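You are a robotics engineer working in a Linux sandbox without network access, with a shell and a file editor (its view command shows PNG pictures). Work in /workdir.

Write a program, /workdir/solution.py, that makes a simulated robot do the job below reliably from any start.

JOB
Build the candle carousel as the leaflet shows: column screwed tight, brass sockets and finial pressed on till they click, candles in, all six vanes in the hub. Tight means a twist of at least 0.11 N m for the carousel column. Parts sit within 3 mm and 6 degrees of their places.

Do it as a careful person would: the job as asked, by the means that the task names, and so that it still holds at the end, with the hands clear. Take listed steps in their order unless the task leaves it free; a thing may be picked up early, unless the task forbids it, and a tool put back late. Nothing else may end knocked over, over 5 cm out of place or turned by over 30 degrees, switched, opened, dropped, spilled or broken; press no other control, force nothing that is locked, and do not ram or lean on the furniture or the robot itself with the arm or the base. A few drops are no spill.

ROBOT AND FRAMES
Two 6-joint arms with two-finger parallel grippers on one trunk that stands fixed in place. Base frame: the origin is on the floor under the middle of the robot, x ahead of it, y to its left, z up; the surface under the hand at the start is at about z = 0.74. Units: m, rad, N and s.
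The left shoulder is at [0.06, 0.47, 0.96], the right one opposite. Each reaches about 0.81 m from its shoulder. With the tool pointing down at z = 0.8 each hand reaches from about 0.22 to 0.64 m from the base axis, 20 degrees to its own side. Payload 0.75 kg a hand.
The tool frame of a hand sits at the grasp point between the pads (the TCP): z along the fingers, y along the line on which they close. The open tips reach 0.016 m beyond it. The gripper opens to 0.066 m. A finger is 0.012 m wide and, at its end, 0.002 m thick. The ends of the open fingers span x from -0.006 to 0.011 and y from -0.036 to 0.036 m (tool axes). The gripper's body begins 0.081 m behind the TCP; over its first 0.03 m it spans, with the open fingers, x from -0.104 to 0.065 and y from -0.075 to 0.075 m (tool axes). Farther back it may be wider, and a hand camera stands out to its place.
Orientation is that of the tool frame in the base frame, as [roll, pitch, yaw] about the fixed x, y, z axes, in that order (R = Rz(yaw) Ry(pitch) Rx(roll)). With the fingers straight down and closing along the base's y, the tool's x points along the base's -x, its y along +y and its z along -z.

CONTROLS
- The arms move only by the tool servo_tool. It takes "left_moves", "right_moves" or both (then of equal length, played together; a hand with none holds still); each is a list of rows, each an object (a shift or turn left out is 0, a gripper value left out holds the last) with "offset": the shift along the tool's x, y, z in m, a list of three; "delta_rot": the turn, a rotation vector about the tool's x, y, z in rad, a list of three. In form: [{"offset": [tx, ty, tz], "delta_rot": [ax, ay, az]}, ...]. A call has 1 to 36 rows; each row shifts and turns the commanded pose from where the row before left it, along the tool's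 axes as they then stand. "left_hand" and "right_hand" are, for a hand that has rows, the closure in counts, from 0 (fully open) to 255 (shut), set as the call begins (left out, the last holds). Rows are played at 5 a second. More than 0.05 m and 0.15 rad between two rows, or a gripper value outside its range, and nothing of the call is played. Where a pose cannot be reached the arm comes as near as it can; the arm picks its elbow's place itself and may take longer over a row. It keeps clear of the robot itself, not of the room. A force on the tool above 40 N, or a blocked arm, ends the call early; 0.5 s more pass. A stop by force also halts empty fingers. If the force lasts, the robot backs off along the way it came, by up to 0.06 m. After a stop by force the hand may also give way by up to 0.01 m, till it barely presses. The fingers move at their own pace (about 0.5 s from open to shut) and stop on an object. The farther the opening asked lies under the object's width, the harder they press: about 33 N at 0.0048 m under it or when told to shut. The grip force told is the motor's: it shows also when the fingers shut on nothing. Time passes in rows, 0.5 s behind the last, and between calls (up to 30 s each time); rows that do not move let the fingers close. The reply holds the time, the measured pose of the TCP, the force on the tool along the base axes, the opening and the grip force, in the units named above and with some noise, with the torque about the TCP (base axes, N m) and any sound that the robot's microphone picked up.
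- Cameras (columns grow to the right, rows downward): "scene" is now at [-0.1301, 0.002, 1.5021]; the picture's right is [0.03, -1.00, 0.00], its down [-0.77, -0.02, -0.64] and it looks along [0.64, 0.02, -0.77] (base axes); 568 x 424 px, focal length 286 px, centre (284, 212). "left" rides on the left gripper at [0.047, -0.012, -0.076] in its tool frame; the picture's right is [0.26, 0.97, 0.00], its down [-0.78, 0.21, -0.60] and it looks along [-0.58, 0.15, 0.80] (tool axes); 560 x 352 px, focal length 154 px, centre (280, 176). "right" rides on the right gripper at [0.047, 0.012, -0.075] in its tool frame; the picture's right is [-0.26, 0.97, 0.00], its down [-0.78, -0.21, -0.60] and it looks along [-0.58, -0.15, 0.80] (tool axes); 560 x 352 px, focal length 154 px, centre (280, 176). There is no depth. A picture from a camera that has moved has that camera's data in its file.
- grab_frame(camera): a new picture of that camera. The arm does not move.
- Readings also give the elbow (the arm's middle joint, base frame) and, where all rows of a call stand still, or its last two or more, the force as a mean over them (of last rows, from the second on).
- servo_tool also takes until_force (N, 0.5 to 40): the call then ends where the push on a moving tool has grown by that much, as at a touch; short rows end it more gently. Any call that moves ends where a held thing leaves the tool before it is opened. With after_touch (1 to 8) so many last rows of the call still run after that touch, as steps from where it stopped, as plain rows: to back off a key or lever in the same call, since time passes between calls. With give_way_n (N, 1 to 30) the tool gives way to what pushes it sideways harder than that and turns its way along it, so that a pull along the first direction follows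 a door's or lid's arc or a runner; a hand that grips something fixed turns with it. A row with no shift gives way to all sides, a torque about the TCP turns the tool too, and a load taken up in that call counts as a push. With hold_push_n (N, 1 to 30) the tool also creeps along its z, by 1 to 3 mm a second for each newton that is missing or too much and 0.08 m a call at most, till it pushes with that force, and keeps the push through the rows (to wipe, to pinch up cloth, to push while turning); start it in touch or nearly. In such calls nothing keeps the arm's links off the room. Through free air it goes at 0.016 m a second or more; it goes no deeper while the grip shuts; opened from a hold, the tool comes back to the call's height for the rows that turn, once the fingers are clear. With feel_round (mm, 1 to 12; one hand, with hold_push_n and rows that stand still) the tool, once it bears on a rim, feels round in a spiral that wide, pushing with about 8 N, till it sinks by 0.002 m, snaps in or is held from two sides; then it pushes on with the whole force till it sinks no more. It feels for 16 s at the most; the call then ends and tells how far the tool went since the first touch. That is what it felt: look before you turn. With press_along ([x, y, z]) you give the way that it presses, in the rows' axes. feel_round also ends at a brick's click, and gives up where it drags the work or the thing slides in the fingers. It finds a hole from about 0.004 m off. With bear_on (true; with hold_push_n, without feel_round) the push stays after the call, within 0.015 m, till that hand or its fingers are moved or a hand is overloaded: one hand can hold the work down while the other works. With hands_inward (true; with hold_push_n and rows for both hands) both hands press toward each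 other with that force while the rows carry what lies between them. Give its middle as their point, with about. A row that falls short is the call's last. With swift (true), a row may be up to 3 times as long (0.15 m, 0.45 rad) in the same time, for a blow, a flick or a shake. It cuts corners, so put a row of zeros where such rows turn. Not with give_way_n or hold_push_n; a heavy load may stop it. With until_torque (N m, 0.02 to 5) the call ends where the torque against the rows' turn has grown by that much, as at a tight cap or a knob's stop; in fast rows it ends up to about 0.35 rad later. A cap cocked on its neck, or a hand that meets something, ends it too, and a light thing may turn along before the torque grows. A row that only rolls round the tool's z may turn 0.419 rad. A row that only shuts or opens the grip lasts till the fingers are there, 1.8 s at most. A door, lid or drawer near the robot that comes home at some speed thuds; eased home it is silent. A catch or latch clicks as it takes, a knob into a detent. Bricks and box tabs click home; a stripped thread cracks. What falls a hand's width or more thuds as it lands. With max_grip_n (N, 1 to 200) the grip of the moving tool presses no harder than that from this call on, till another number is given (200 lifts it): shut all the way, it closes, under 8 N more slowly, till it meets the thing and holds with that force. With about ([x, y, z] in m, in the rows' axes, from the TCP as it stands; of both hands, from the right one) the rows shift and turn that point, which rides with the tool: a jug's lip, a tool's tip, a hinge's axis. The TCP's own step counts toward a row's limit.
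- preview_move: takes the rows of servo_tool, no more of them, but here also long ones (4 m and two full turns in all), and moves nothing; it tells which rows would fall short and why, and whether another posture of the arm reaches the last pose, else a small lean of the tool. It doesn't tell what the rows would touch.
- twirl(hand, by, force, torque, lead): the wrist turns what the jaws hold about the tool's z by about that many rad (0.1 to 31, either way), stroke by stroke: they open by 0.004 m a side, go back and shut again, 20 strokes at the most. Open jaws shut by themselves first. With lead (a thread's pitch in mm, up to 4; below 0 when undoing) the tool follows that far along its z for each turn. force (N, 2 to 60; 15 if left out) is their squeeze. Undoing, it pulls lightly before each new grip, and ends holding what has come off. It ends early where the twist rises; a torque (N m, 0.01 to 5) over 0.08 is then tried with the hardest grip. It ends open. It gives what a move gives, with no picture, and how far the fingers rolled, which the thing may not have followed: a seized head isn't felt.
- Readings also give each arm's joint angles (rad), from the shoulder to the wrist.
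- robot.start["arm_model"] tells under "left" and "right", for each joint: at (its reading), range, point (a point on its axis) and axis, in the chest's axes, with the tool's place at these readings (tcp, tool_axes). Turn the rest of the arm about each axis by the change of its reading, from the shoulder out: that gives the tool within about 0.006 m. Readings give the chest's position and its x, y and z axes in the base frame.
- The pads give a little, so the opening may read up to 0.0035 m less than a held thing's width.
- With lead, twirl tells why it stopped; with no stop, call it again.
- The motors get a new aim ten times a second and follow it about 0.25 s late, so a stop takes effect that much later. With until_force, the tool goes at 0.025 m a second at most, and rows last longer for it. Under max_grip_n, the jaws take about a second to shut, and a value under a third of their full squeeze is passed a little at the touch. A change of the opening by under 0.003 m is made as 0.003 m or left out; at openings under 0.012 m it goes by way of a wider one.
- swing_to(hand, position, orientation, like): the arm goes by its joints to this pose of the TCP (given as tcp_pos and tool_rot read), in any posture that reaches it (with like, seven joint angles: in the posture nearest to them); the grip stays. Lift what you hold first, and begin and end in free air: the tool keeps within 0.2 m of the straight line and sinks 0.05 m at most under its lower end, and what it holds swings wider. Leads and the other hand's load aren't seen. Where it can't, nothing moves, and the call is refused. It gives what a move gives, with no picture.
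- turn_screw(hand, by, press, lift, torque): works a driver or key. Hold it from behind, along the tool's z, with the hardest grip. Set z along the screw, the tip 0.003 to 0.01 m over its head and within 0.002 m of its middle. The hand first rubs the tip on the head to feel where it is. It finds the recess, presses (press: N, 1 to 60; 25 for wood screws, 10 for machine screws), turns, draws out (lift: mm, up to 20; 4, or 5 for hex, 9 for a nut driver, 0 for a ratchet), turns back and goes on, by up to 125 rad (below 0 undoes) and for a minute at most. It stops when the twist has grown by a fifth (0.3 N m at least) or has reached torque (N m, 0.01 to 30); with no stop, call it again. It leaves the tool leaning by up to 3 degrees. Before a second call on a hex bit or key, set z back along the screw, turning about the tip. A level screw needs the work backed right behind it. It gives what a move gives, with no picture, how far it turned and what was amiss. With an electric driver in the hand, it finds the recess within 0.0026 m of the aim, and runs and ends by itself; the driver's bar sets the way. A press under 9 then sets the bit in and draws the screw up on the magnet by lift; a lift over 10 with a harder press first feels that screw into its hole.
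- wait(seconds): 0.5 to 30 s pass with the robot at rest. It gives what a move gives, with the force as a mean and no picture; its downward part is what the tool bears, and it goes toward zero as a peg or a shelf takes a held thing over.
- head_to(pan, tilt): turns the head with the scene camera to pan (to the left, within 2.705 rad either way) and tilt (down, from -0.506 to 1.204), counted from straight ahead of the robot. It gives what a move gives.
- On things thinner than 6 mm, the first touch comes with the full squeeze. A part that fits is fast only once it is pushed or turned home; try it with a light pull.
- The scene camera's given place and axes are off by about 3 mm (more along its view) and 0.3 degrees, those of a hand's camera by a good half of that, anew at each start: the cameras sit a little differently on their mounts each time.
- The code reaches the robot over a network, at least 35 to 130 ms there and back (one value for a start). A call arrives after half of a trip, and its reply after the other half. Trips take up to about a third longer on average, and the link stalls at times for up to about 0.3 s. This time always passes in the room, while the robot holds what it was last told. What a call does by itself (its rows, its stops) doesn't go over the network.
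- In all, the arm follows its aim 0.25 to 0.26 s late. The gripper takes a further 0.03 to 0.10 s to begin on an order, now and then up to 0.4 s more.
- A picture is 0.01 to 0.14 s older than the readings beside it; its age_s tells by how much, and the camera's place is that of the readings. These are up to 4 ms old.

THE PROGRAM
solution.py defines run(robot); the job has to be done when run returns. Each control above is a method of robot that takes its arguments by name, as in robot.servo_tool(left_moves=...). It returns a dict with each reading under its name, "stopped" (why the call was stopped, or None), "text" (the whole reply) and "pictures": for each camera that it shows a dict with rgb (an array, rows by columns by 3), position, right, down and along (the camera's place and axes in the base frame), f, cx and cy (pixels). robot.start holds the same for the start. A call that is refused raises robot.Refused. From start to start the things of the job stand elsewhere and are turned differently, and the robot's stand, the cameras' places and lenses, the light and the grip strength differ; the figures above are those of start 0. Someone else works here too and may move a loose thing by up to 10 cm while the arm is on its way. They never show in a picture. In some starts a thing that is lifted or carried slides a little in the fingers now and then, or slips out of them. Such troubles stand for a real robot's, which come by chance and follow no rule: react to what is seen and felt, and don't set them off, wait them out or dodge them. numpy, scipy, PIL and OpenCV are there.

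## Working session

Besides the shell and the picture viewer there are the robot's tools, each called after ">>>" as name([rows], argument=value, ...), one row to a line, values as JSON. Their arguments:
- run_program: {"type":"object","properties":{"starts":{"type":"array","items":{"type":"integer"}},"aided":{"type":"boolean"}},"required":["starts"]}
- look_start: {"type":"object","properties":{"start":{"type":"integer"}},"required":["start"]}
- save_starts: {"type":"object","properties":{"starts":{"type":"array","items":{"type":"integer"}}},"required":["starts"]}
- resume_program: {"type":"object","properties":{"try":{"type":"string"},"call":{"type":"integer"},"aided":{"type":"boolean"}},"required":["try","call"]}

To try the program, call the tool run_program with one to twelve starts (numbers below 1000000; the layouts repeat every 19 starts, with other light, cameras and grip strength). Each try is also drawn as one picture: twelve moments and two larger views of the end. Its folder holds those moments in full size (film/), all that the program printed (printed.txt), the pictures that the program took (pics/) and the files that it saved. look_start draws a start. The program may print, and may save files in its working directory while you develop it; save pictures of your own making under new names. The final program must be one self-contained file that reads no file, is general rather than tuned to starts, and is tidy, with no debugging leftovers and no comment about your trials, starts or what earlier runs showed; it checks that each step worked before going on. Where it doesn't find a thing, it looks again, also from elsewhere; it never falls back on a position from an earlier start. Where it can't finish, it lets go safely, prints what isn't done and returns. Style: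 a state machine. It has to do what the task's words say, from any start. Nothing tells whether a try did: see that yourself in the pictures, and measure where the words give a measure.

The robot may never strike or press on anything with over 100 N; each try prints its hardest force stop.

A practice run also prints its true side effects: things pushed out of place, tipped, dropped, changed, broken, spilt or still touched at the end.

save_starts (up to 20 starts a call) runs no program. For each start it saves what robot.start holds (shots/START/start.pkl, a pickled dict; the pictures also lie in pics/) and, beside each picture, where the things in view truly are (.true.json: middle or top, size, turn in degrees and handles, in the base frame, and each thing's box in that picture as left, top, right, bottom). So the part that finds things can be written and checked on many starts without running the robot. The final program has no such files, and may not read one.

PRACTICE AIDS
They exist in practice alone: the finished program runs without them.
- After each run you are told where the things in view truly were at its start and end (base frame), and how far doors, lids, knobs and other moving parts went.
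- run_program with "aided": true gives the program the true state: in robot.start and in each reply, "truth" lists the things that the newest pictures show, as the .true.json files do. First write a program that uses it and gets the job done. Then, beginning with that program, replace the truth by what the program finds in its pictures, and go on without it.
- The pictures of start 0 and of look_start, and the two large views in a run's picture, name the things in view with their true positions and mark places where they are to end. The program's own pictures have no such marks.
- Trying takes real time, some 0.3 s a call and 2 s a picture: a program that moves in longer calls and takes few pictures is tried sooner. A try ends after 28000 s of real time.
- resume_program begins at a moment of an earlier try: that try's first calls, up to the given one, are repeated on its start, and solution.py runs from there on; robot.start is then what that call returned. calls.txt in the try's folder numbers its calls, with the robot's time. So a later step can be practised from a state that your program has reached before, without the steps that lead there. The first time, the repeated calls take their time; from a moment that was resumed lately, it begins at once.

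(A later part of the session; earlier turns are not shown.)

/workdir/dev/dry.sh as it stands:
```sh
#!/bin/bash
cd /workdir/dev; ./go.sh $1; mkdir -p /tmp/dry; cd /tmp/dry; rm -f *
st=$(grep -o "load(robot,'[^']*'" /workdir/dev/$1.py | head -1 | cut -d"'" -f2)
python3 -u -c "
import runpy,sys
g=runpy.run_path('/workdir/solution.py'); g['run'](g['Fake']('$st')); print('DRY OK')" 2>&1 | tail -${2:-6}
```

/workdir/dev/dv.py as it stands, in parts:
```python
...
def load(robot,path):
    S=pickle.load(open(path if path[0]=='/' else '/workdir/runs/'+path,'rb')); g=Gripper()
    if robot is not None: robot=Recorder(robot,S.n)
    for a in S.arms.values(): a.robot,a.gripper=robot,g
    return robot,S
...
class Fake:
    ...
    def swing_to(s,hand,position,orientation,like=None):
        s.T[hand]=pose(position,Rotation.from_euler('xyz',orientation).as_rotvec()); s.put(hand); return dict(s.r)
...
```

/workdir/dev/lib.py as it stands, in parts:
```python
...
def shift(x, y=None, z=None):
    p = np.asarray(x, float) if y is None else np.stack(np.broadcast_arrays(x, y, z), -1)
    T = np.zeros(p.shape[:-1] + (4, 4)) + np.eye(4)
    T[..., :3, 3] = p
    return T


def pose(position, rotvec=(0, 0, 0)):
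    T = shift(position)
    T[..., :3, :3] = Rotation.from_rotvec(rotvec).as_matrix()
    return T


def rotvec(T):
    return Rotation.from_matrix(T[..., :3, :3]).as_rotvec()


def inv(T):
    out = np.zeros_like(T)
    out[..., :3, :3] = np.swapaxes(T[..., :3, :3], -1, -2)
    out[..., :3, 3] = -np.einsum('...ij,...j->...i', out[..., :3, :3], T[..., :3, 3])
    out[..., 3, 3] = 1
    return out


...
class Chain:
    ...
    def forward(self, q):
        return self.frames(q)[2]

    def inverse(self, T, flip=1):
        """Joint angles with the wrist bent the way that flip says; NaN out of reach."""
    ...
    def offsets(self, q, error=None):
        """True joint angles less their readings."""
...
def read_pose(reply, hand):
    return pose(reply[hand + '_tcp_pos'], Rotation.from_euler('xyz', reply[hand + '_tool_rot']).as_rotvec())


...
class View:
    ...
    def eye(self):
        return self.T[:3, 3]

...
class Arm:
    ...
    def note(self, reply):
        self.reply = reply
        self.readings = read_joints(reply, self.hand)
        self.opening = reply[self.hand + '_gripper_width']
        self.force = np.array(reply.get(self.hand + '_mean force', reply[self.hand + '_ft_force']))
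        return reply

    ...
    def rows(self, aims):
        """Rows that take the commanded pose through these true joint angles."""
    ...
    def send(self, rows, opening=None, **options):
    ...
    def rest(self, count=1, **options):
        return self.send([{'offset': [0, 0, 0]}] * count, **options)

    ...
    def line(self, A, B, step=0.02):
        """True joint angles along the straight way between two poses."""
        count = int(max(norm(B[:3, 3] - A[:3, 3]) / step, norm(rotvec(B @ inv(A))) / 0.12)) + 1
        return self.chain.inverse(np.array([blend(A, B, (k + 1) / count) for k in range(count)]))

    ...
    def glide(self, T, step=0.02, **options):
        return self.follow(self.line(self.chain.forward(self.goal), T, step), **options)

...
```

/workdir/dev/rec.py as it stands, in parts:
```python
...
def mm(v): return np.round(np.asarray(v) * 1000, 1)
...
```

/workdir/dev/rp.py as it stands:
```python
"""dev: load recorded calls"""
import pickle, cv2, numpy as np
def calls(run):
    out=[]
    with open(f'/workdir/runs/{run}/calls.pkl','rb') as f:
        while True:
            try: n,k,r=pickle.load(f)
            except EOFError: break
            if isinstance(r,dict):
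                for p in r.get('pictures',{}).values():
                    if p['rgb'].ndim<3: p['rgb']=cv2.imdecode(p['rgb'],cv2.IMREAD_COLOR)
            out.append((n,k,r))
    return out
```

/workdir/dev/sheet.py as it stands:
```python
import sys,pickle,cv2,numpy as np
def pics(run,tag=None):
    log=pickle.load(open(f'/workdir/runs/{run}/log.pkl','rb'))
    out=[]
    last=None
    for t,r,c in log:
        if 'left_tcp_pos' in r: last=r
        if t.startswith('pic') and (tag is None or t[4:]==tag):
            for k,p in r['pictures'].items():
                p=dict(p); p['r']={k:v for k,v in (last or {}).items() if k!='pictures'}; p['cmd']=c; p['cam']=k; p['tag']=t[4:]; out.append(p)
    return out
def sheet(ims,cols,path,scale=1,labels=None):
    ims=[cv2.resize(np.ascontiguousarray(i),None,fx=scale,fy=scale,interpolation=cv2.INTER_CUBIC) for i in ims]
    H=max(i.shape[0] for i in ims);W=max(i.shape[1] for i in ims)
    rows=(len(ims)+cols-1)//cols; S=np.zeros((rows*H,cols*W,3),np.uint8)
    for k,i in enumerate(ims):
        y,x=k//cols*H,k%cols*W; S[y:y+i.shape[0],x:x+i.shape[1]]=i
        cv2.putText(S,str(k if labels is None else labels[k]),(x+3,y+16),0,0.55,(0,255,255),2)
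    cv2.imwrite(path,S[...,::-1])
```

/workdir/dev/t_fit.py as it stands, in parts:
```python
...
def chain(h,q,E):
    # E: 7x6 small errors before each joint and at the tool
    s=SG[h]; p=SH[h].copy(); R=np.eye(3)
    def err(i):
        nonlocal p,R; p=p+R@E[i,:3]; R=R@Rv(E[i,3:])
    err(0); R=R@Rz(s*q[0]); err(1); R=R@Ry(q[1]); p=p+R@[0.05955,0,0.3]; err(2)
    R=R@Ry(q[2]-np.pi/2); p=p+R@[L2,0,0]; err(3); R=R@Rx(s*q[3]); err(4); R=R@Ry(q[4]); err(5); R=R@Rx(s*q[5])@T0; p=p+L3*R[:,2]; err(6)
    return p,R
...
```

View /workdir/runs/017_start6/film.png

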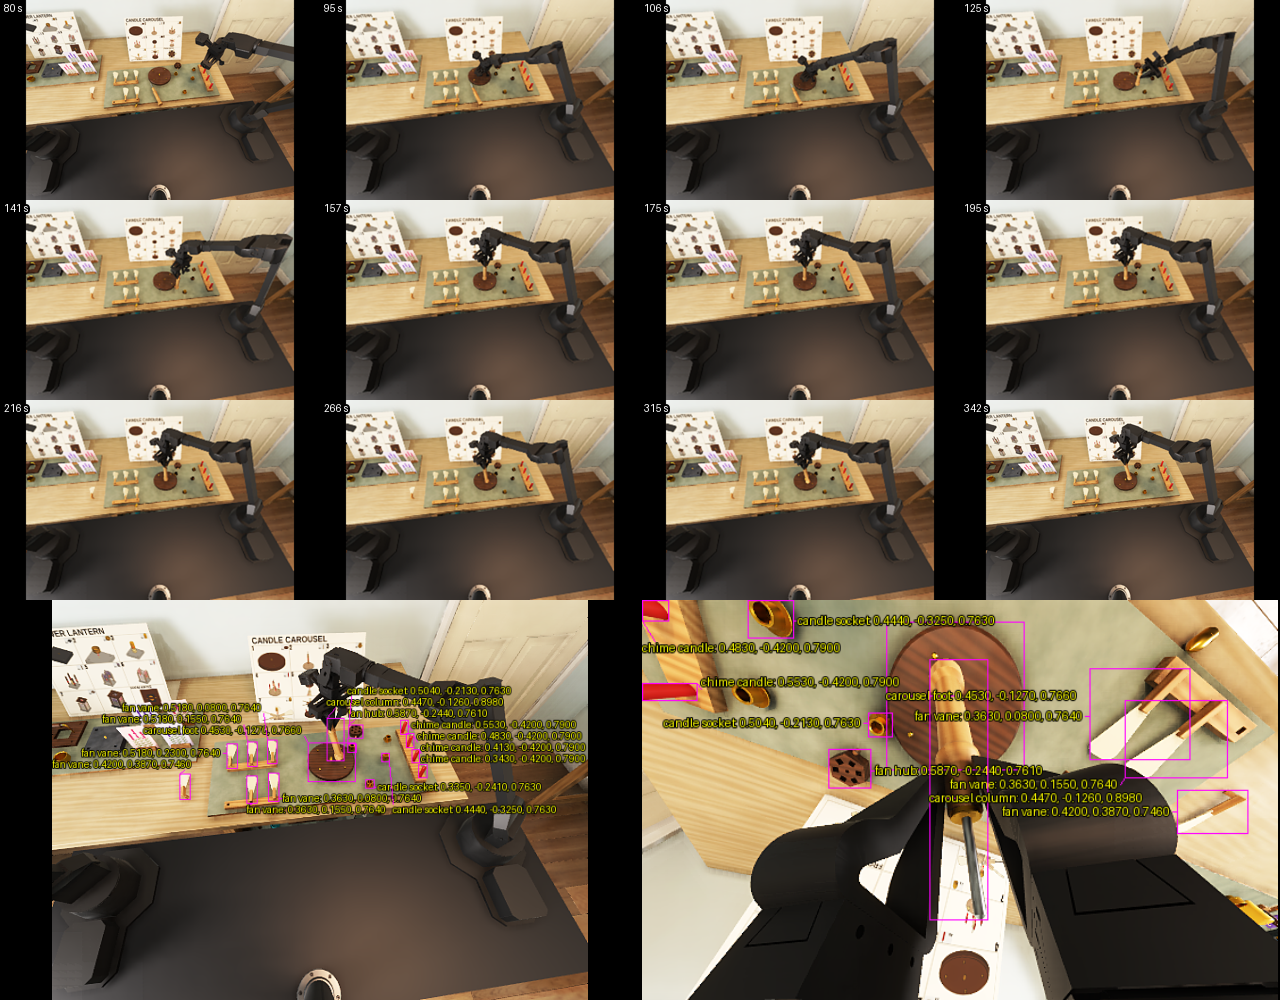

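```bash
cd /workdir/dev; cat > t4.py <<'E'
from dv import *
def lags(run,state,hand='right'):
    _,S=load(None,state); arm=S.arms[hand]; aim=arm.aim; c=arm.chain; out=[]; qa0=c.inverse(aim)
    for i,(n,k,r) in enumerate(calls(run)):
        if n=='servo_tool' and hand+'_moves' in k:
            qs=[]
            for row in k[hand+'_moves']: aim=aim@pose(row.get('offset',[0,0,0]),row.get('delta_rot',[0,0,0])); qs.append(c.inverse(aim))
            if 'hold_push_n' in k: break
            qm=c.inverse(read_pose(r,hand)); out.append((S.n+i+1,np.array([qa0]+qs),qm,np.array(r[hand+'_ft_force']),np.array(r[hand+'_wrist_torque']),aim,read_pose(r,hand))); qa0=qs[-1]
    return c,out
if __name__=='__main__':
    c,out=lags('017_start6','016_start6/state.pkl')
    for n,qs,qm,F,M,aim,T in out[:40]:
        print(n,len(qs)-1,'aim',mm(qs[-1]-out[0][2]),'lag',mm(qs[-1]-qm),'F',F)
E
python3 t4.py
```

```text
96 6 aim [ 4.  -5.9 -1.8  4.  -4.3 -1.5] lag [ 4.  -5.9 -1.8  4.  -4.3 -1.5] F [2.5 1.5 1.2]
97 6 aim [ 4.9 -6.  -7.1  3.1 -6.   3.3] lag [ 1.3 -2.9 -4.2  5.5 -5.3 -3.6] F [2.  0.9 2.8]
98 3 aim [  2.3  -0.6  -0.5   4.6 -18.5   1.1] lag [-1.1 -4.9  1.3  6.1 -7.1 -3.7] F [0.5 0.6 1.8]
99 3 aim [  2.3   1.4   6.1   4.6 -27.1   1.1] lag [ -1.3  -3.8   6.7   6.1 -13.6  -3.9] F [-1.  -1.5  4.6]
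100 3 aim [  2.3   3.5  12.6   4.6 -35.6   1.1] lag [ -1.1  -1.8  13.4   4.8 -12.2  -4.8] F [0.  0.6 7.5]
101 3 aim [  2.3   5.6  18.9   4.6 -44.    1.1] lag [-0.8  0.5 17.7  4.5 -9.7 -2.7] F [ 5.   5.9 16.2]
102 6 aim [ 2.8 -2.6 -7.6  3.9 -1.8 -2.7] lag [ 1.  -3.5 -3.1  3.8 -5.6 -8.3] F [1.6 1.1 1.1]
103 6 aim [  0.7  -0.3 -14.3   2.9  -4.6  -4.8] lag [ 0.6 -6.6  3.8  4.6 -5.5 -7.1] F [1.6 1.5 2.1]
104 3 aim [  0.2  -1.1   1.8   3.8 -16.2  -3.7] lag [ 0.3 -8.3  1.9  5.2 -2.1 -4. ] F [1.9 1.8 3.5]
105 3 aim [  0.2   0.8   8.5   3.8 -24.8  -3.7] lag [ 0.  -7.   5.   5.3 -5.5 -4.4] F [1.5 1.2 2.9]
106 3 aim [  0.2   2.9  15.    3.8 -33.3  -3.7] lag [ 0.3 -6.1  6.9  5.5 -6.3 -4.3] F [1.2 1.3 2. ]
107 3 aim [  0.2   5.   21.3   3.8 -41.8  -3.7] lag [ -0.1  -3.9   6.    4.3 -10.5  -4.6] F [-1.1  0.7 10.3]
108 6 aim [ 5.3 -9.1  3.9  4.  -6.8 -0.2] lag [  4.7 -15.4  17.8   4.9 -14.6  -2.7] F [1.5 1.2 2. ]
109 6 aim [  6.9 -18.8  18.3   4.  -18.7   3.3] lag [  5.  -13.4  -2.    4.3   1.   -4. ] F [2.7 2.3 9. ]
110 3 aim [  7.2 -14.3   7.4   3.4 -14.7   2. ] lag [  3.8 -10.   -7.6   3.4  -2.1  -4.7] F [-5.7 -6.8 -1.5]
111 3 aim [  7.2 -12.3  14.    3.4 -23.2   2. ] lag [ 4.2 -6.6 -2.8  2.8 -5.2 -4.3] F [-0.6 -1.1  1.2]
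112 3 aim [  7.2 -10.2  20.4   3.4 -31.7   1.9] lag [ 3.9 -7.3  4.3  3.  -8.5 -4.7] F [0.9 0.9 3.3]
113 3 aim [  7.2  -8.   26.7   3.4 -40.2   1.9] lag [  4.1  -5.1  10.5   2.5 -10.9  -3.5] F [2.  1.3 6.3]
114 6 aim [ 5.4 -3.  -6.9  4.  -2.1 -0. ] lag [  8.5 -10.5   7.1   4.1  -6.6   1.1] F [1.5 0.8 3.2]
115 6 aim [10.8 -7.7 -3.4  3.3 -6.   7.2] lag [  8.3 -13.1   1.8   4.   -8.    1.7] F [2.4 1.3 0.8]
116 3 aim [ 10.6  -7.9   0.4   3.2 -18.9   7.9] lag [  6.2 -14.2   0.9   4.6  -6.4   0. ] F [3.6 1.9 4.6]
117 3 aim [ 10.6  -5.9   7.1   3.2 -27.5   7.8] lag [  5.5 -10.    3.3   4.3  -2.9  -2.9] F [ 5.7  4.2 10.5]
118 3 aim [ 10.6  -3.9  13.6   3.2 -36.1   7.8] lag [ 5.1 -3.4  1.7  4.8 -2.  -3.6] F [ 5.4  4.7 12.7]
119 3 aim [ 10.6  -1.8  19.9   3.2 -44.5   7.8] lag [ 4.3 -2.1  8.1  5.2 -4.7 -4.6] F [ 5.6  4.4 13.1]
120 6 aim [ 2.6 -8.7  3.3  3.9 -6.5 -2.9] lag [  6.4  -8.4   8.8   5.1 -10.4  -3.1] F [0.9 0.1 3.1]
121 6 aim [  5.9 -11.4   8.5   4.2 -14.3   0.3] lag [  6.4 -12.   15.7   2.4 -15.8  -1. ] F [1.3 0.7 2.3]
122 3 aim [  5.9 -12.6  24.5   1.5 -31.2   2.3] lag [  5.9 -10.6  11.   -0.2 -15.6   0.2] F [1.8 1.5 3.6]
123 3 aim [  5.9 -10.6  31.1   1.5 -39.8   2.3] lag [  4.8 -11.1  21.4   1.4 -15.6  -3.3] F [ 6.   4.4 13.1]
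124 3 aim [  5.9  -8.5  37.6   1.5 -48.3   2.2] lag [ 4.9 -2.4 15.7  1.2 -8.6 -2.5] F [ 6.   4.7 14.5]
125 3 aim [  5.9  -6.3  43.8   1.6 -56.8   2.2] lag [  4.9   2.2  17.4   1.5 -10.9  -2.7] F [ 5.9  4.9 16.4]
126 6 aim [  4.3   3.3 -18.3   4.    2.9  -1.2] lag [ 4.6 -8.4  3.   5.2 -2.8 -2.9] F [-0.7 -1.   0.8]
127 6 aim [  5.8   0.7 -18.8   4.3   2.8   2.2] lag [ 10.2 -16.   15.4  -0.5  -9.5   0.4] F [0.9 0.2 2.7]
128 3 aim [ 11.4  -4.4   2.8  -1.3 -15.5   5.3] lag [  7.8 -11.5   4.8   0.4   0.6   5.2] F [ 6.8  5.3 10.7]
129 3 aim [ 11.4  -2.5   9.6  -1.3 -24.1   5.3] lag [  6.9 -10.4  12.9   2.5  -7.8   3. ] F [ 3.7  3.9 10.1]
130 3 aim [ 11.4  -0.5  16.1  -1.3 -32.6   5.3] lag [ 6.7 -7.3 15.7  3.  -6.8  3.5] F [ 1.7  0.2 11.8]
131 3 aim [ 11.4   1.5  22.5  -1.3 -41.1   5.2] lag [ 6.4 -2.4 16.8  3.3 -8.8  2.9] F [ 6.3  5.9 15. ]
132 6 aim [ 8.  -6.4 -0.8  4.  -4.8  2.5] lag [  5.4 -11.6   4.9   6.7  -7.7  -4.3] F [2.2 1.9 2. ]
133 6 aim [ 10.4 -12.2   0.4   5.9  -9.7   4.4] lag [ 6.8 -2.9 -6.7  4.5 -0.8 -1.2] F [2.4 1.5 2.4]
134 3 aim [ 11.7  -1.   -2.1   3.7 -14.3   7.6] lag [ 9.   2.6 -7.4  0.4 -1.5  3.1] F [ 0.  -0.1  1.7]
135 3 aim [ 11.7   0.9   4.5   3.7 -22.9   7.5] lag [ 6.7 -2.9  0.2  1.3 -5.8  4.6] F [-5.7 -4.6  0.7]
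```

```bash
cd /workdir/dev; cat > p6.py <<'E'
from dv import *
def run(robot):
    robot,S=load(robot,'016_start6/state.pkl'); arm=S.arms['right']; c=arm.chain
    arm.glide(shift(0,0,.05)@S.W,rest=5); log=[]
    a0=c.inverse(arm.aim); a0=a0+c.offsets(a0)
    def go(tag,aims,rest):
        arm.send(arm.rows(np.array(aims).reshape(-1,6))+[{'offset':[0,0,0]}]*rest); log.append((tag,aims[-1]-a0,arm.q-a0,arm.force))
    for k in range(8): arm.rest(3); log.append(('rest',a0*0,arm.q-a0,arm.force))
    for j,step,n in ((0,.001,10),(4,.002,12),(2,.002,14),(1,.004,12),(3,.002,10),(5,.003,8)):
        e=np.eye(6)[j]*step
        for k in list(range(1,n+1))+list(range(n-1,-n//2-1,-1))+[0]: go(f'j{j}',[a0+k*e],2)
    pickle.dump(log,open('log.pkl','wb'))
E
./dry.sh p6 2
```

```text
DRY OK
```

>>> resume_program(try="016_start6", call=95)

```text
start 6: the program ran to its end; ended at 380 s after 180 calls; force stops 0; side effects: cc column is still touched; picture: runs/018_start6/film.png
truly, at the start (base frame, m): carousel foot middle [0.503, -0.09, 0.766], turned -90.0 degrees; chime candle middle [0.343, -0.42, 0.79], turned -90.0 degrees; chime candle middle [0.413, -0.42, 0.79], turned -90.0 degrees; chime candle middle [0.483, -0.42, 0.79], turned -90.0 degrees; chime candle middle [0.553, -0.42, 0.79], turned -90.0 degrees; fan hub middle [0.587, -0.244, 0.761], turned 42.0 degrees; fan vane middle [0.42, 0.387, 0.746], turned 9.0 degrees; fan vane middle [0.363, 0.155, 0.764], turned 0.0 degrees; fan vane middle [0.363, 0.08, 0.764], turned 0.0 degrees; fan vane middle [0.518, 0.23, 0.764], turned 0.0 degrees; fan vane middle [0.518, 0.155, 0.764], turned 0.0 degrees; fan vane middle [0.518, 0.08, 0.764], turned 0.0 degrees; carousel column middle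 [0.346, -0.043, 0.764], turned 117.0 degrees; candle socket middle [0.335, -0.241, 0.763], turned -124.0 degrees; candle socket middle [0.444, -0.325, 0.763], turned 83.0 degrees; candle socket middle [0.504, -0.213, 0.763], turned -119.0 degrees
truly, at the end (base frame, m): carousel foot middle [0.453, -0.121, 0.766], turned -90.0 degrees; chime candle middle [0.343, -0.42, 0.79], turned -90.0 degrees; chime candle middle [0.413, -0.42, 0.79], turned -90.0 degrees; chime candle middle [0.483, -0.42, 0.79], turned -90.0 degrees; chime candle middle [0.553, -0.42, 0.79], turned -90.0 degrees; fan hub middle [0.587, -0.244, 0.761], turned 42.0 degrees; fan vane middle [0.42, 0.387, 0.746], turned 9.0 degrees; fan vane middle [0.363, 0.155, 0.764], turned 0.0 degrees; fan vane middle [0.363, 0.08, 0.764], turned 0.0 degrees; fan vane middle [0.518, 0.23, 0.764], turned 0.0 degrees; fan vane middle [0.518, 0.155, 0.764], turned 0.0 degrees; fan vane middle [0.518, 0.08, 0.764], turned 0.0 degrees; carousel column middle [0.454, -0.117, 0.919], turned -79.0 degrees; candle socket middle [0.335, -0.241, 0.763], turned -124.0 degrees; candle socket middle [0.444, -0.325, 0.763], turned 83.0 degrees; candle socket middle [0.504, -0.213, 0.763], turned -119.0 degrees
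```

```bash
cd /workdir/dev; cat > plot.py <<'E'
import cv2,numpy as np
def plot(series,path,W=1500,H=190):
    """series: list of (title,[arrays])"""
    out=[]
    for title,ys in series:
        im=np.full((H,W,3),255,np.uint8); al=np.concatenate([np.asarray(y,float) for y in ys]); lo,hi=np.nanmin(al),np.nanmax(al); pad=(hi-lo)*.06+1e-9; lo-=pad; hi+=pad
        st=10**np.floor(np.log10((hi-lo)/2)); st*=5 if (hi-lo)/st>14 else (2 if (hi-lo)/st>8 else 1)
        for g in np.arange(np.ceil(lo/st)*st,hi,st):
            v=int(H-(g-lo)/(hi-lo)*H); cv2.line(im,(0,v),(W,v),(225,225,225)); cv2.putText(im,f'{g:.4g}',(0,v),0,.4,(0,0,0))
        for y,col in zip(ys,[(200,0,0),(0,0,220),(0,150,0),(150,0,150),(0,150,200),(80,80,80)]):
            p=np.c_[40+np.arange(len(y))/max(1,len(y)-1)*(W-50),H-(np.asarray(y,float)-lo)/(hi-lo)*H]; p=p[np.isfinite(p).all(1)].astype(np.int32)
            cv2.polylines(im,[p],False,col,1,cv2.LINE_AA)
            for q in p: cv2.circle(im,tuple(int(a) for a in q),2,col,-1)
        cv2.putText(im,title,(60,14),0,.5,(0,0,0)); cv2.line(im,(0,H-1),(W,H-1),(0,0,0)); out.append(im)
    cv2.imwrite(path,np.vstack(out))
E
python3 - <<'E'
from plot import *; import pickle
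L=pickle.load(open('/workdir/runs/018_start6/log.pkl','rb'))
A=np.array([l[1] for l in L])*1000;Q=np.array([l[2] for l in L])*1000
plot([(f'joint {j} aim(blue) meas(red)',[A[:,j],Q[:,j]]) for j in range(6)],'/workdir/v/a.png',H=200)
E
```

```text
(no output)
```

View /workdir/v/a.png

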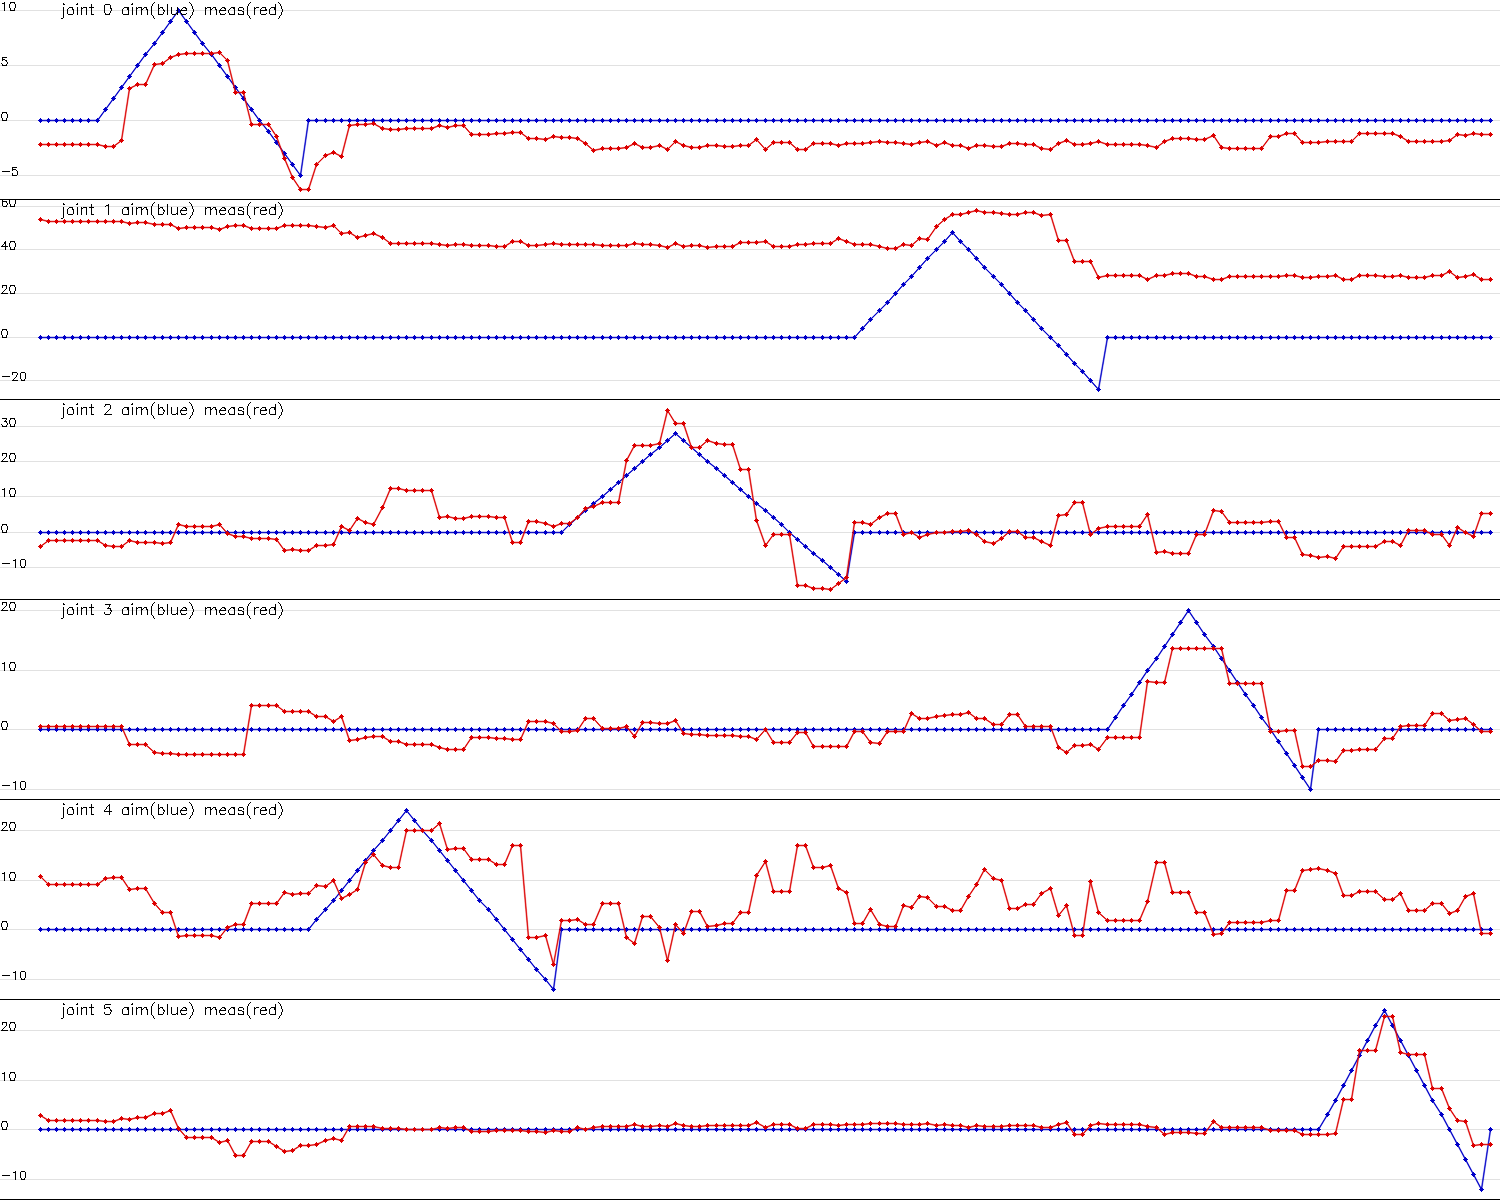

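```bash
cd /workdir/dev; cat > p6.py <<'E'
from dv import *
def swing(arm,q):
    T=arm.aim=arm.chain.forward(q)
    arm.note(arm.robot.swing_to(hand=arm.hand, position=T[:3, 3].tolist(), like=np.insert(q, 2, 0).tolist(),orientation=Rotation.from_matrix(T[:3, :3]).as_euler('xyz').tolist()))
def run(robot):
    robot,S=load(robot,'016_start6/state.pkl'); arm=S.arms['right']; c=arm.chain
    arm.glide(shift(0,0,.05)@S.W,rest=5); log=[]
    a0=c.inverse(arm.aim)
    def go(tag,q):
        swing(arm,q); log.append((tag,q-a0,c.inverse(read_pose(arm.reply,'right'))-a0,arm.force,arm.reply['t']))
    for k in range(8): go('rest',a0)
    for j,step,n in ((0,.001,10),(4,.002,12),(2,.002,14),(1,.004,12),(3,.002,10),(5,.003,8)):
        e=np.eye(6)[j]*step
        for k in list(range(1,n+1))+list(range(n-1,-n//2-1,-1))+[0]: go(f'j{j}',a0+k*e)
    pickle.dump(log,open('log.pkl','wb'))
E
./dry.sh p6 2
```

```text
DRY OK
```

>>> resume_program(try="016_start6", call=95)

```text
start 6: the program ran to its end; ended at 308 s after 180 calls; force stops 0; side effects: cc column is still touched; picture: runs/019_start6/film.png
truly, at the start (base frame, m): carousel foot middle [0.503, -0.09, 0.766], turned -90.0 degrees; chime candle middle [0.343, -0.42, 0.79], turned -90.0 degrees; chime candle middle [0.413, -0.42, 0.79], turned -90.0 degrees; chime candle middle [0.483, -0.42, 0.79], turned -90.0 degrees; chime candle middle [0.553, -0.42, 0.79], turned -90.0 degrees; fan hub middle [0.587, -0.244, 0.761], turned 42.0 degrees; fan vane middle [0.42, 0.387, 0.746], turned 9.0 degrees; fan vane middle [0.363, 0.155, 0.764], turned 0.0 degrees; fan vane middle [0.363, 0.08, 0.764], turned 0.0 degrees; fan vane middle [0.518, 0.23, 0.764], turned 0.0 degrees; fan vane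 middle [0.518, 0.155, 0.764], turned 0.0 degrees; fan vane middle [0.518, 0.08, 0.764], turned 0.0 degrees; carousel column middle [0.346, -0.043, 0.764], turned 117.0 degrees; candle socket middle [0.335, -0.241, 0.763], turned -124.0 degrees; candle socket middle [0.444, -0.325, 0.763], turned 83.0 degrees; candle socket middle [0.504, -0.213, 0.763], turned -119.0 degrees
truly, at the end (base frame, m): carousel foot middle [0.453, -0.121, 0.766], turned -90.0 degrees; chime candle middle [0.343, -0.42, 0.79], turned -90.0 degrees; chime candle middle [0.413, -0.42, 0.79], turned -90.0 degrees; chime candle middle [0.483, -0.42, 0.79], turned -90.0 degrees; chime candle middle [0.553, -0.42, 0.79], turned -90.0 degrees; fan hub middle [0.587, -0.244, 0.761], turned 42.0 degrees; fan vane middle [0.42, 0.387, 0.746], turned 9.0 degrees; fan vane middle [0.363, 0.155, 0.764], turned 0.0 degrees; fan vane middle [0.363, 0.08, 0.764], turned 0.0 degrees; fan vane middle [0.518, 0.23, 0.764], turned 0.0 degrees; fan vane middle [0.518, 0.155, 0.764], turned 0.0 degrees; fan vane middle [0.518, 0.08, 0.764], turned 0.0 degrees; carousel column middle [0.453, -0.119, 0.918], turned -79.0 degrees; candle socket middle [0.335, -0.241, 0.763], turned -124.0 degrees; candle socket middle [0.444, -0.325, 0.763], turned 83.0 degrees; candle socket middle [0.504, -0.213, 0.763], turned -119.0 degrees
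```

```bash
cd /workdir/dev; python3 - <<'E'
from plot import *; import pickle
L=pickle.load(open('/workdir/runs/019_start6/log.pkl','rb'))
A=np.array([l[1] for l in L])*1000;Q=np.array([l[2] for l in L])*1000
print(np.diff([l[4] for l in L])[:20])
plot([(f'joint {j} aim(blue) meas(red)',[A[:,j],Q[:,j]]) for j in range(6)],'/workdir/v/a.png',H=200)
E
```

```text
[0.9 0.8 0.8 0.8 0.8 0.8 0.9 0.8 0.8 0.8 0.8 0.9 0.8 0.8 0.8 0.9 0.8 0.8
 0.8 0.8]
```

View /workdir/v/a.png

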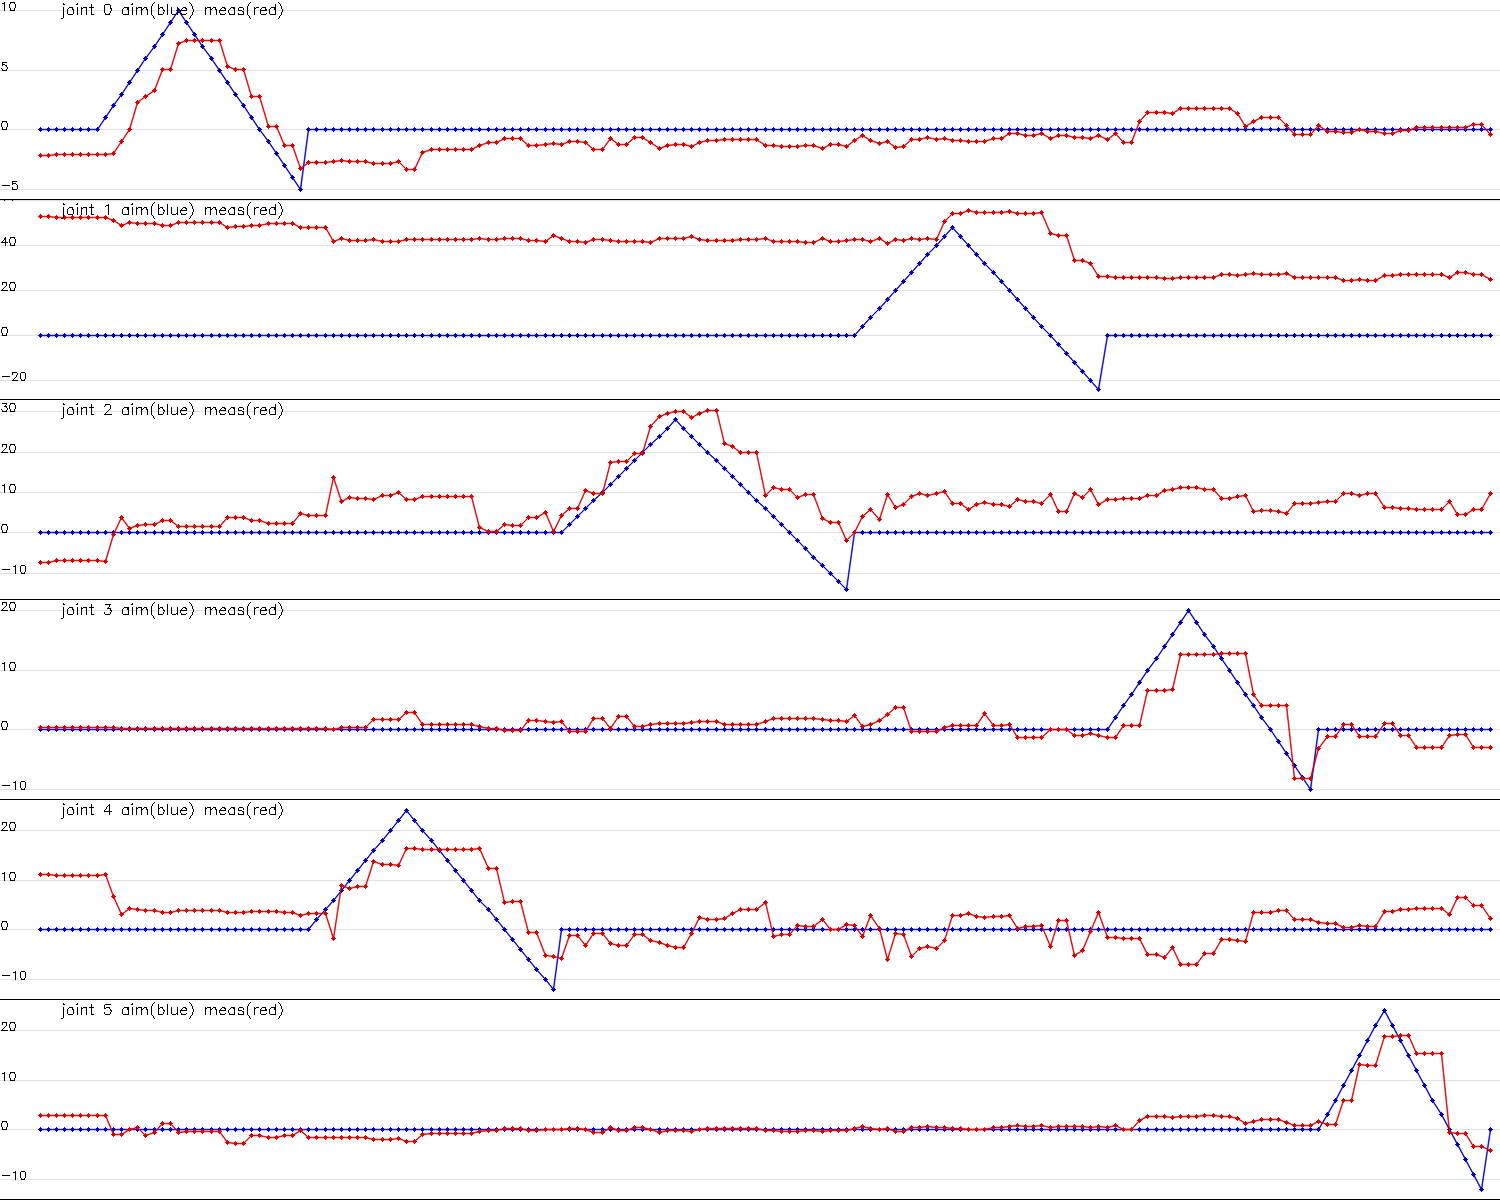

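```bash
cd /workdir/dev; cat > t5.py <<'E'
from dv import *; from plot import *
_,S=load(None,'016_start6/state.pkl'); c=S.arms['right'].chain
def jac(c,q):
    T=c.forward(q); M=c.forward(q+1e-6*np.eye(6))
    return np.c_[(M[:,:3,3]-T[:3,3]),rotvec(M@inv(T))]/1e-6
run=sys.argv[1]
L=pickle.load(open(f'/workdir/runs/{run}/log.pkl','rb')); C=calls(run)[1:]
A=np.array([l[1] for l in L]); Q=np.array([l[2] for l in L]); tau=[]
for n,k,r in C:
    q=c.inverse(read_pose(r,'right')); tau.append(-jac(c,q)@np.r_[r.get('right_mean force',r['right_ft_force']),r['right_wrist_torque']])
tau=np.array(tau); lag=A-Q
K=[np.polyfit(lag[:,j],tau[:,j],1) for j in range(6)]; print(K)
K0=np.array([43,265,227,78,37,10.4])
plot([(f'joint {j} lag(blue) tau/K(red)',[1000*lag[:,j],1000*tau[:,j]/K0[j]]) for j in range(6)],'/workdir/v/a.png',H=200)
E
python3 t5.py 018_start6
```

```text
[array([14.2728, -0.025 ]), array([18.6262,  0.1433]), array([-23.2209,   0.1186]), array([9.2929, 0.0071]), array([86.1974,  0.8659]), array([0.4412, 0.    ])]
```

View /workdir/v/a.png

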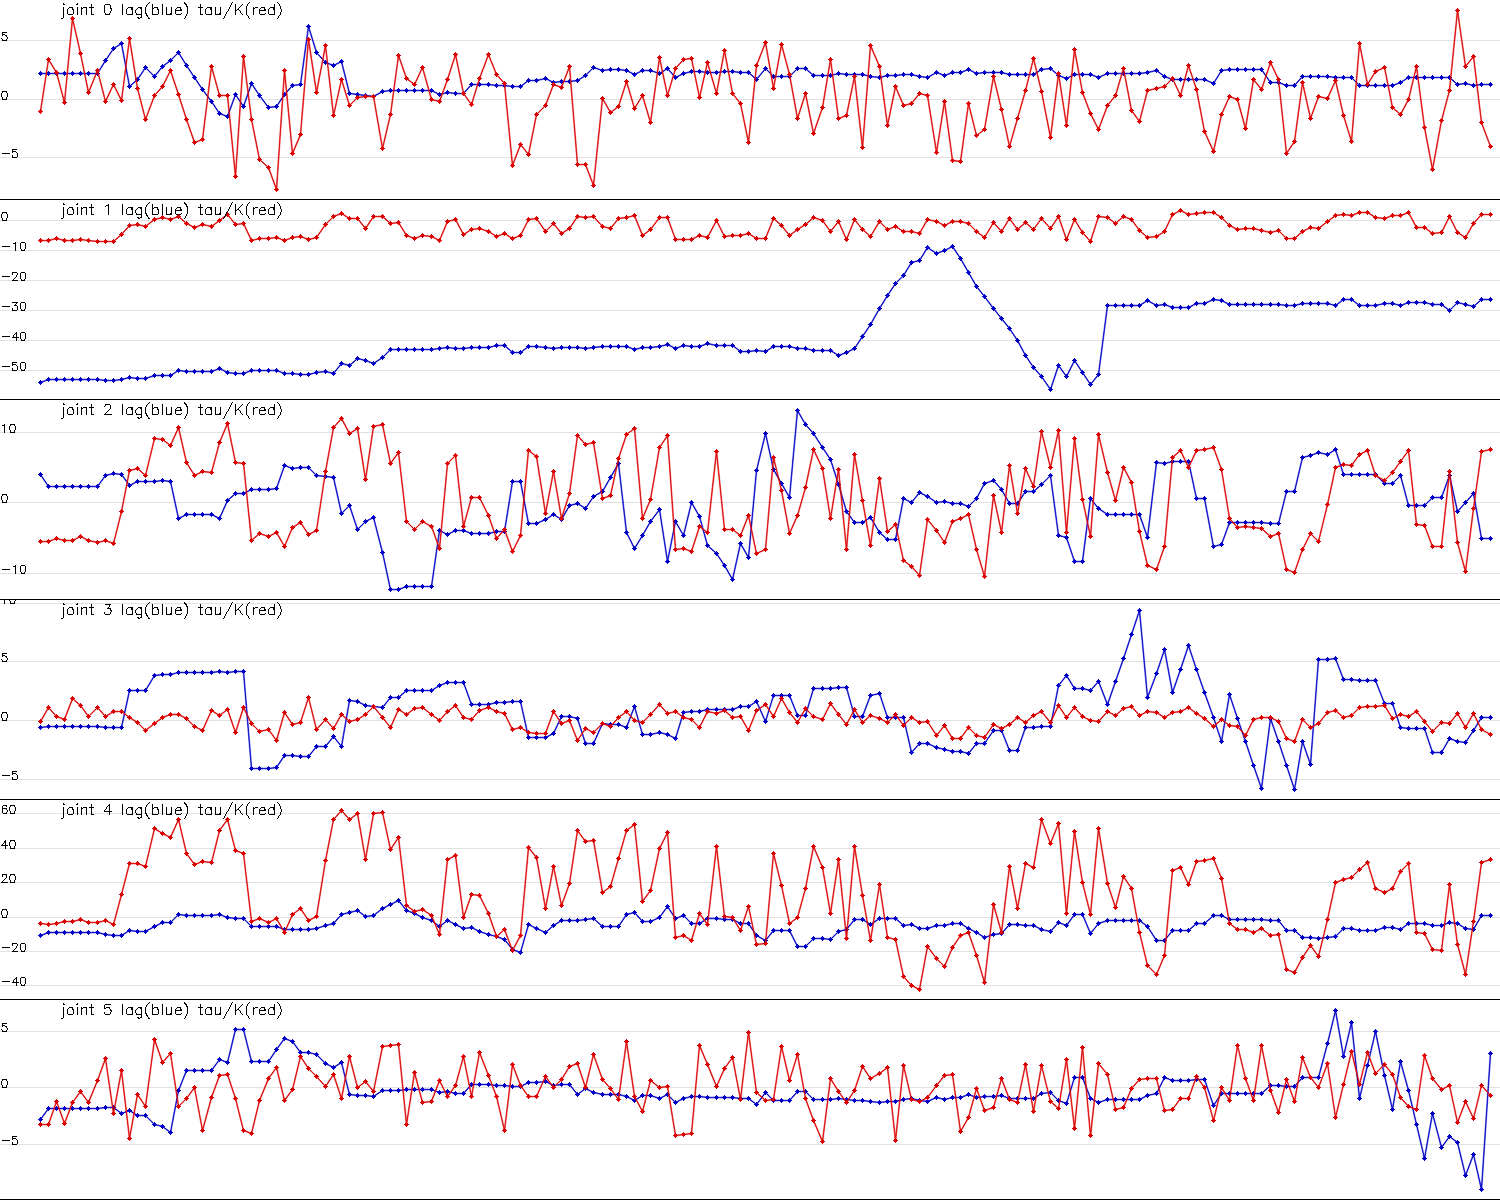

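```bash
cd /workdir/dev; cat > p6.py <<'E'
from dv import *
def run(robot):
    robot,S=load(robot,'016_start6/state.pkl'); arm=S.arms['right']; c=arm.chain
    arm.glide(shift(0,0,.04)@S.W,rest=5); log=[]
    A0=arm.aim.copy()
    def go(tag,pts,rest,**k):
        rows=[]
        for p in pts:
            T=shift(np.array(p)/1000)@A0; st=inv(arm.aim)@T; arm.aim=T; rows.append({'offset':st[:3,3].tolist(),'delta_rot':rotvec(st).tolist()})
        arm.send(rows+[{'offset':[0,0,0]}]*rest,**k); M=read_pose(arm.reply,'right')
        log.append((tag,np.array(pts[-1]),(M[:3,3]-A0[:3,3])*1000,rotvec(M@inv(A0))*1000,(c.inverse(arm.aim)-c.inverse(M))*1000))
    up=[(0,0,20),(0,0,40)]
    for k in range(8): go('slow',up+[(0,0,z) for z in (30,20,10,6,4,2,1,0)],3)
    for k in range(10): go('tiny',[(0,0,-0.01*(k+1))],2)
    for k in range(8): go('fast',up+[(0,0,20),(0,0,0)],3)
    for k in range(8): go('veryslow',up+[(0,0,20),(0,0,10)]+[(0,0,z) for z in np.linspace(5,0,16)],3)
    for k in range(13): go('lat',[(k*.3,0,20),(k*.3,0,40)]+[(k*.3,0,z) for z in (30,20,10,6,4,2,1,0)],3)
    for r in range(2):
        go('top',up+[(0,0,30),(0,0,20),(0,0,12)],3)
        for z in np.arange(11.5,-.1,-.5): go('step',[(0,0,z)],2)
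    pickle.dump(log,open('log.pkl','wb'))
E
./dry.sh p6 2
```

```text
DRY OK
```

>>> resume_program(try="016_start6", call=95)

```text
start 6: the program ran to its end; ended at 362 s after 98 calls; force stops 0; side effects: cc column is still touched; picture: runs/020_start6/film.png
truly, at the start (base frame, m): carousel foot middle [0.503, -0.09, 0.766], turned -90.0 degrees; chime candle middle [0.343, -0.42, 0.79], turned -90.0 degrees; chime candle middle [0.413, -0.42, 0.79], turned -90.0 degrees; chime candle middle [0.483, -0.42, 0.79], turned -90.0 degrees; chime candle middle [0.553, -0.42, 0.79], turned -90.0 degrees; fan hub middle [0.587, -0.244, 0.761], turned 42.0 degrees; fan vane middle [0.42, 0.387, 0.746], turned 9.0 degrees; fan vane middle [0.363, 0.155, 0.764], turned 0.0 degrees; fan vane middle [0.363, 0.08, 0.764], turned 0.0 degrees; fan vane middle [0.518, 0.23, 0.764], turned 0.0 degrees; fan vane middle [0.518, 0.155, 0.764], turned 0.0 degrees; fan vane middle [0.518, 0.08, 0.764], turned 0.0 degrees; carousel column middle [0.346, -0.043, 0.764], turned 117.0 degrees; candle socket middle [0.335, -0.241, 0.763], turned -124.0 degrees; candle socket middle [0.444, -0.325, 0.763], turned 83.0 degrees; candle socket middle [0.504, -0.213, 0.763], turned -119.0 degrees
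truly, at the end (base frame, m): carousel foot middle [0.453, -0.121, 0.766], turned -90.0 degrees; chime candle middle [0.343, -0.42, 0.79], turned -90.0 degrees; chime candle middle [0.413, -0.42, 0.79], turned -90.0 degrees; chime candle middle [0.483, -0.42, 0.79], turned -90.0 degrees; chime candle middle [0.553, -0.42, 0.79], turned -90.0 degrees; fan hub middle [0.587, -0.244, 0.761], turned 42.0 degrees; fan vane middle [0.42, 0.387, 0.746], turned 9.0 degrees; fan vane middle [0.363, 0.155, 0.764], turned 0.0 degrees; fan vane middle [0.363, 0.08, 0.764], turned 0.0 degrees; fan vane middle [0.518, 0.23, 0.764], turned 0.0 degrees; fan vane middle [0.518, 0.155, 0.764], turned 0.0 degrees; fan vane middle [0.518, 0.08, 0.764], turned 0.0 degrees; carousel column middle [0.46, -0.115, 0.914], turned -79.0 degrees; candle socket middle [0.335, -0.241, 0.763], turned -124.0 degrees; candle socket middle [0.444, -0.325, 0.763], turned 83.0 degrees; candle socket middle [0.504, -0.213, 0.763], turned -119.0 degrees
```

```bash
cd /workdir/dev; python3 - <<'E'
from plot import *; import pickle
L=pickle.load(open('/workdir/runs/020_start6/log.pkl','rb'))
E=np.array([l[2]-l[1] for l in L]);R=np.array([l[3] for l in L]);G=np.array([l[4] for l in L])
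a=np.arctan2(.35,.395); rad=E[:,0]*np.cos(a)+E[:,1]*np.sin(a); tan=-E[:,0]*np.sin(a)+E[:,1]*np.cos(a)
plot([('radial(blue) tangential(red) mm: slow8 tiny10 fast8 veryslow8 lat13 steps25x2',[rad,tan]),('z',[E[:,2]]),('rot mrad',list(R.T)),('lag 0,3,5',[G[:,0],G[:,3],G[:,5]]),('lag 1,2,4',[G[:,1],G[:,2],G[:,4]])],'/workdir/v/a.png',H=220)
E
```

```text
(no output)
```

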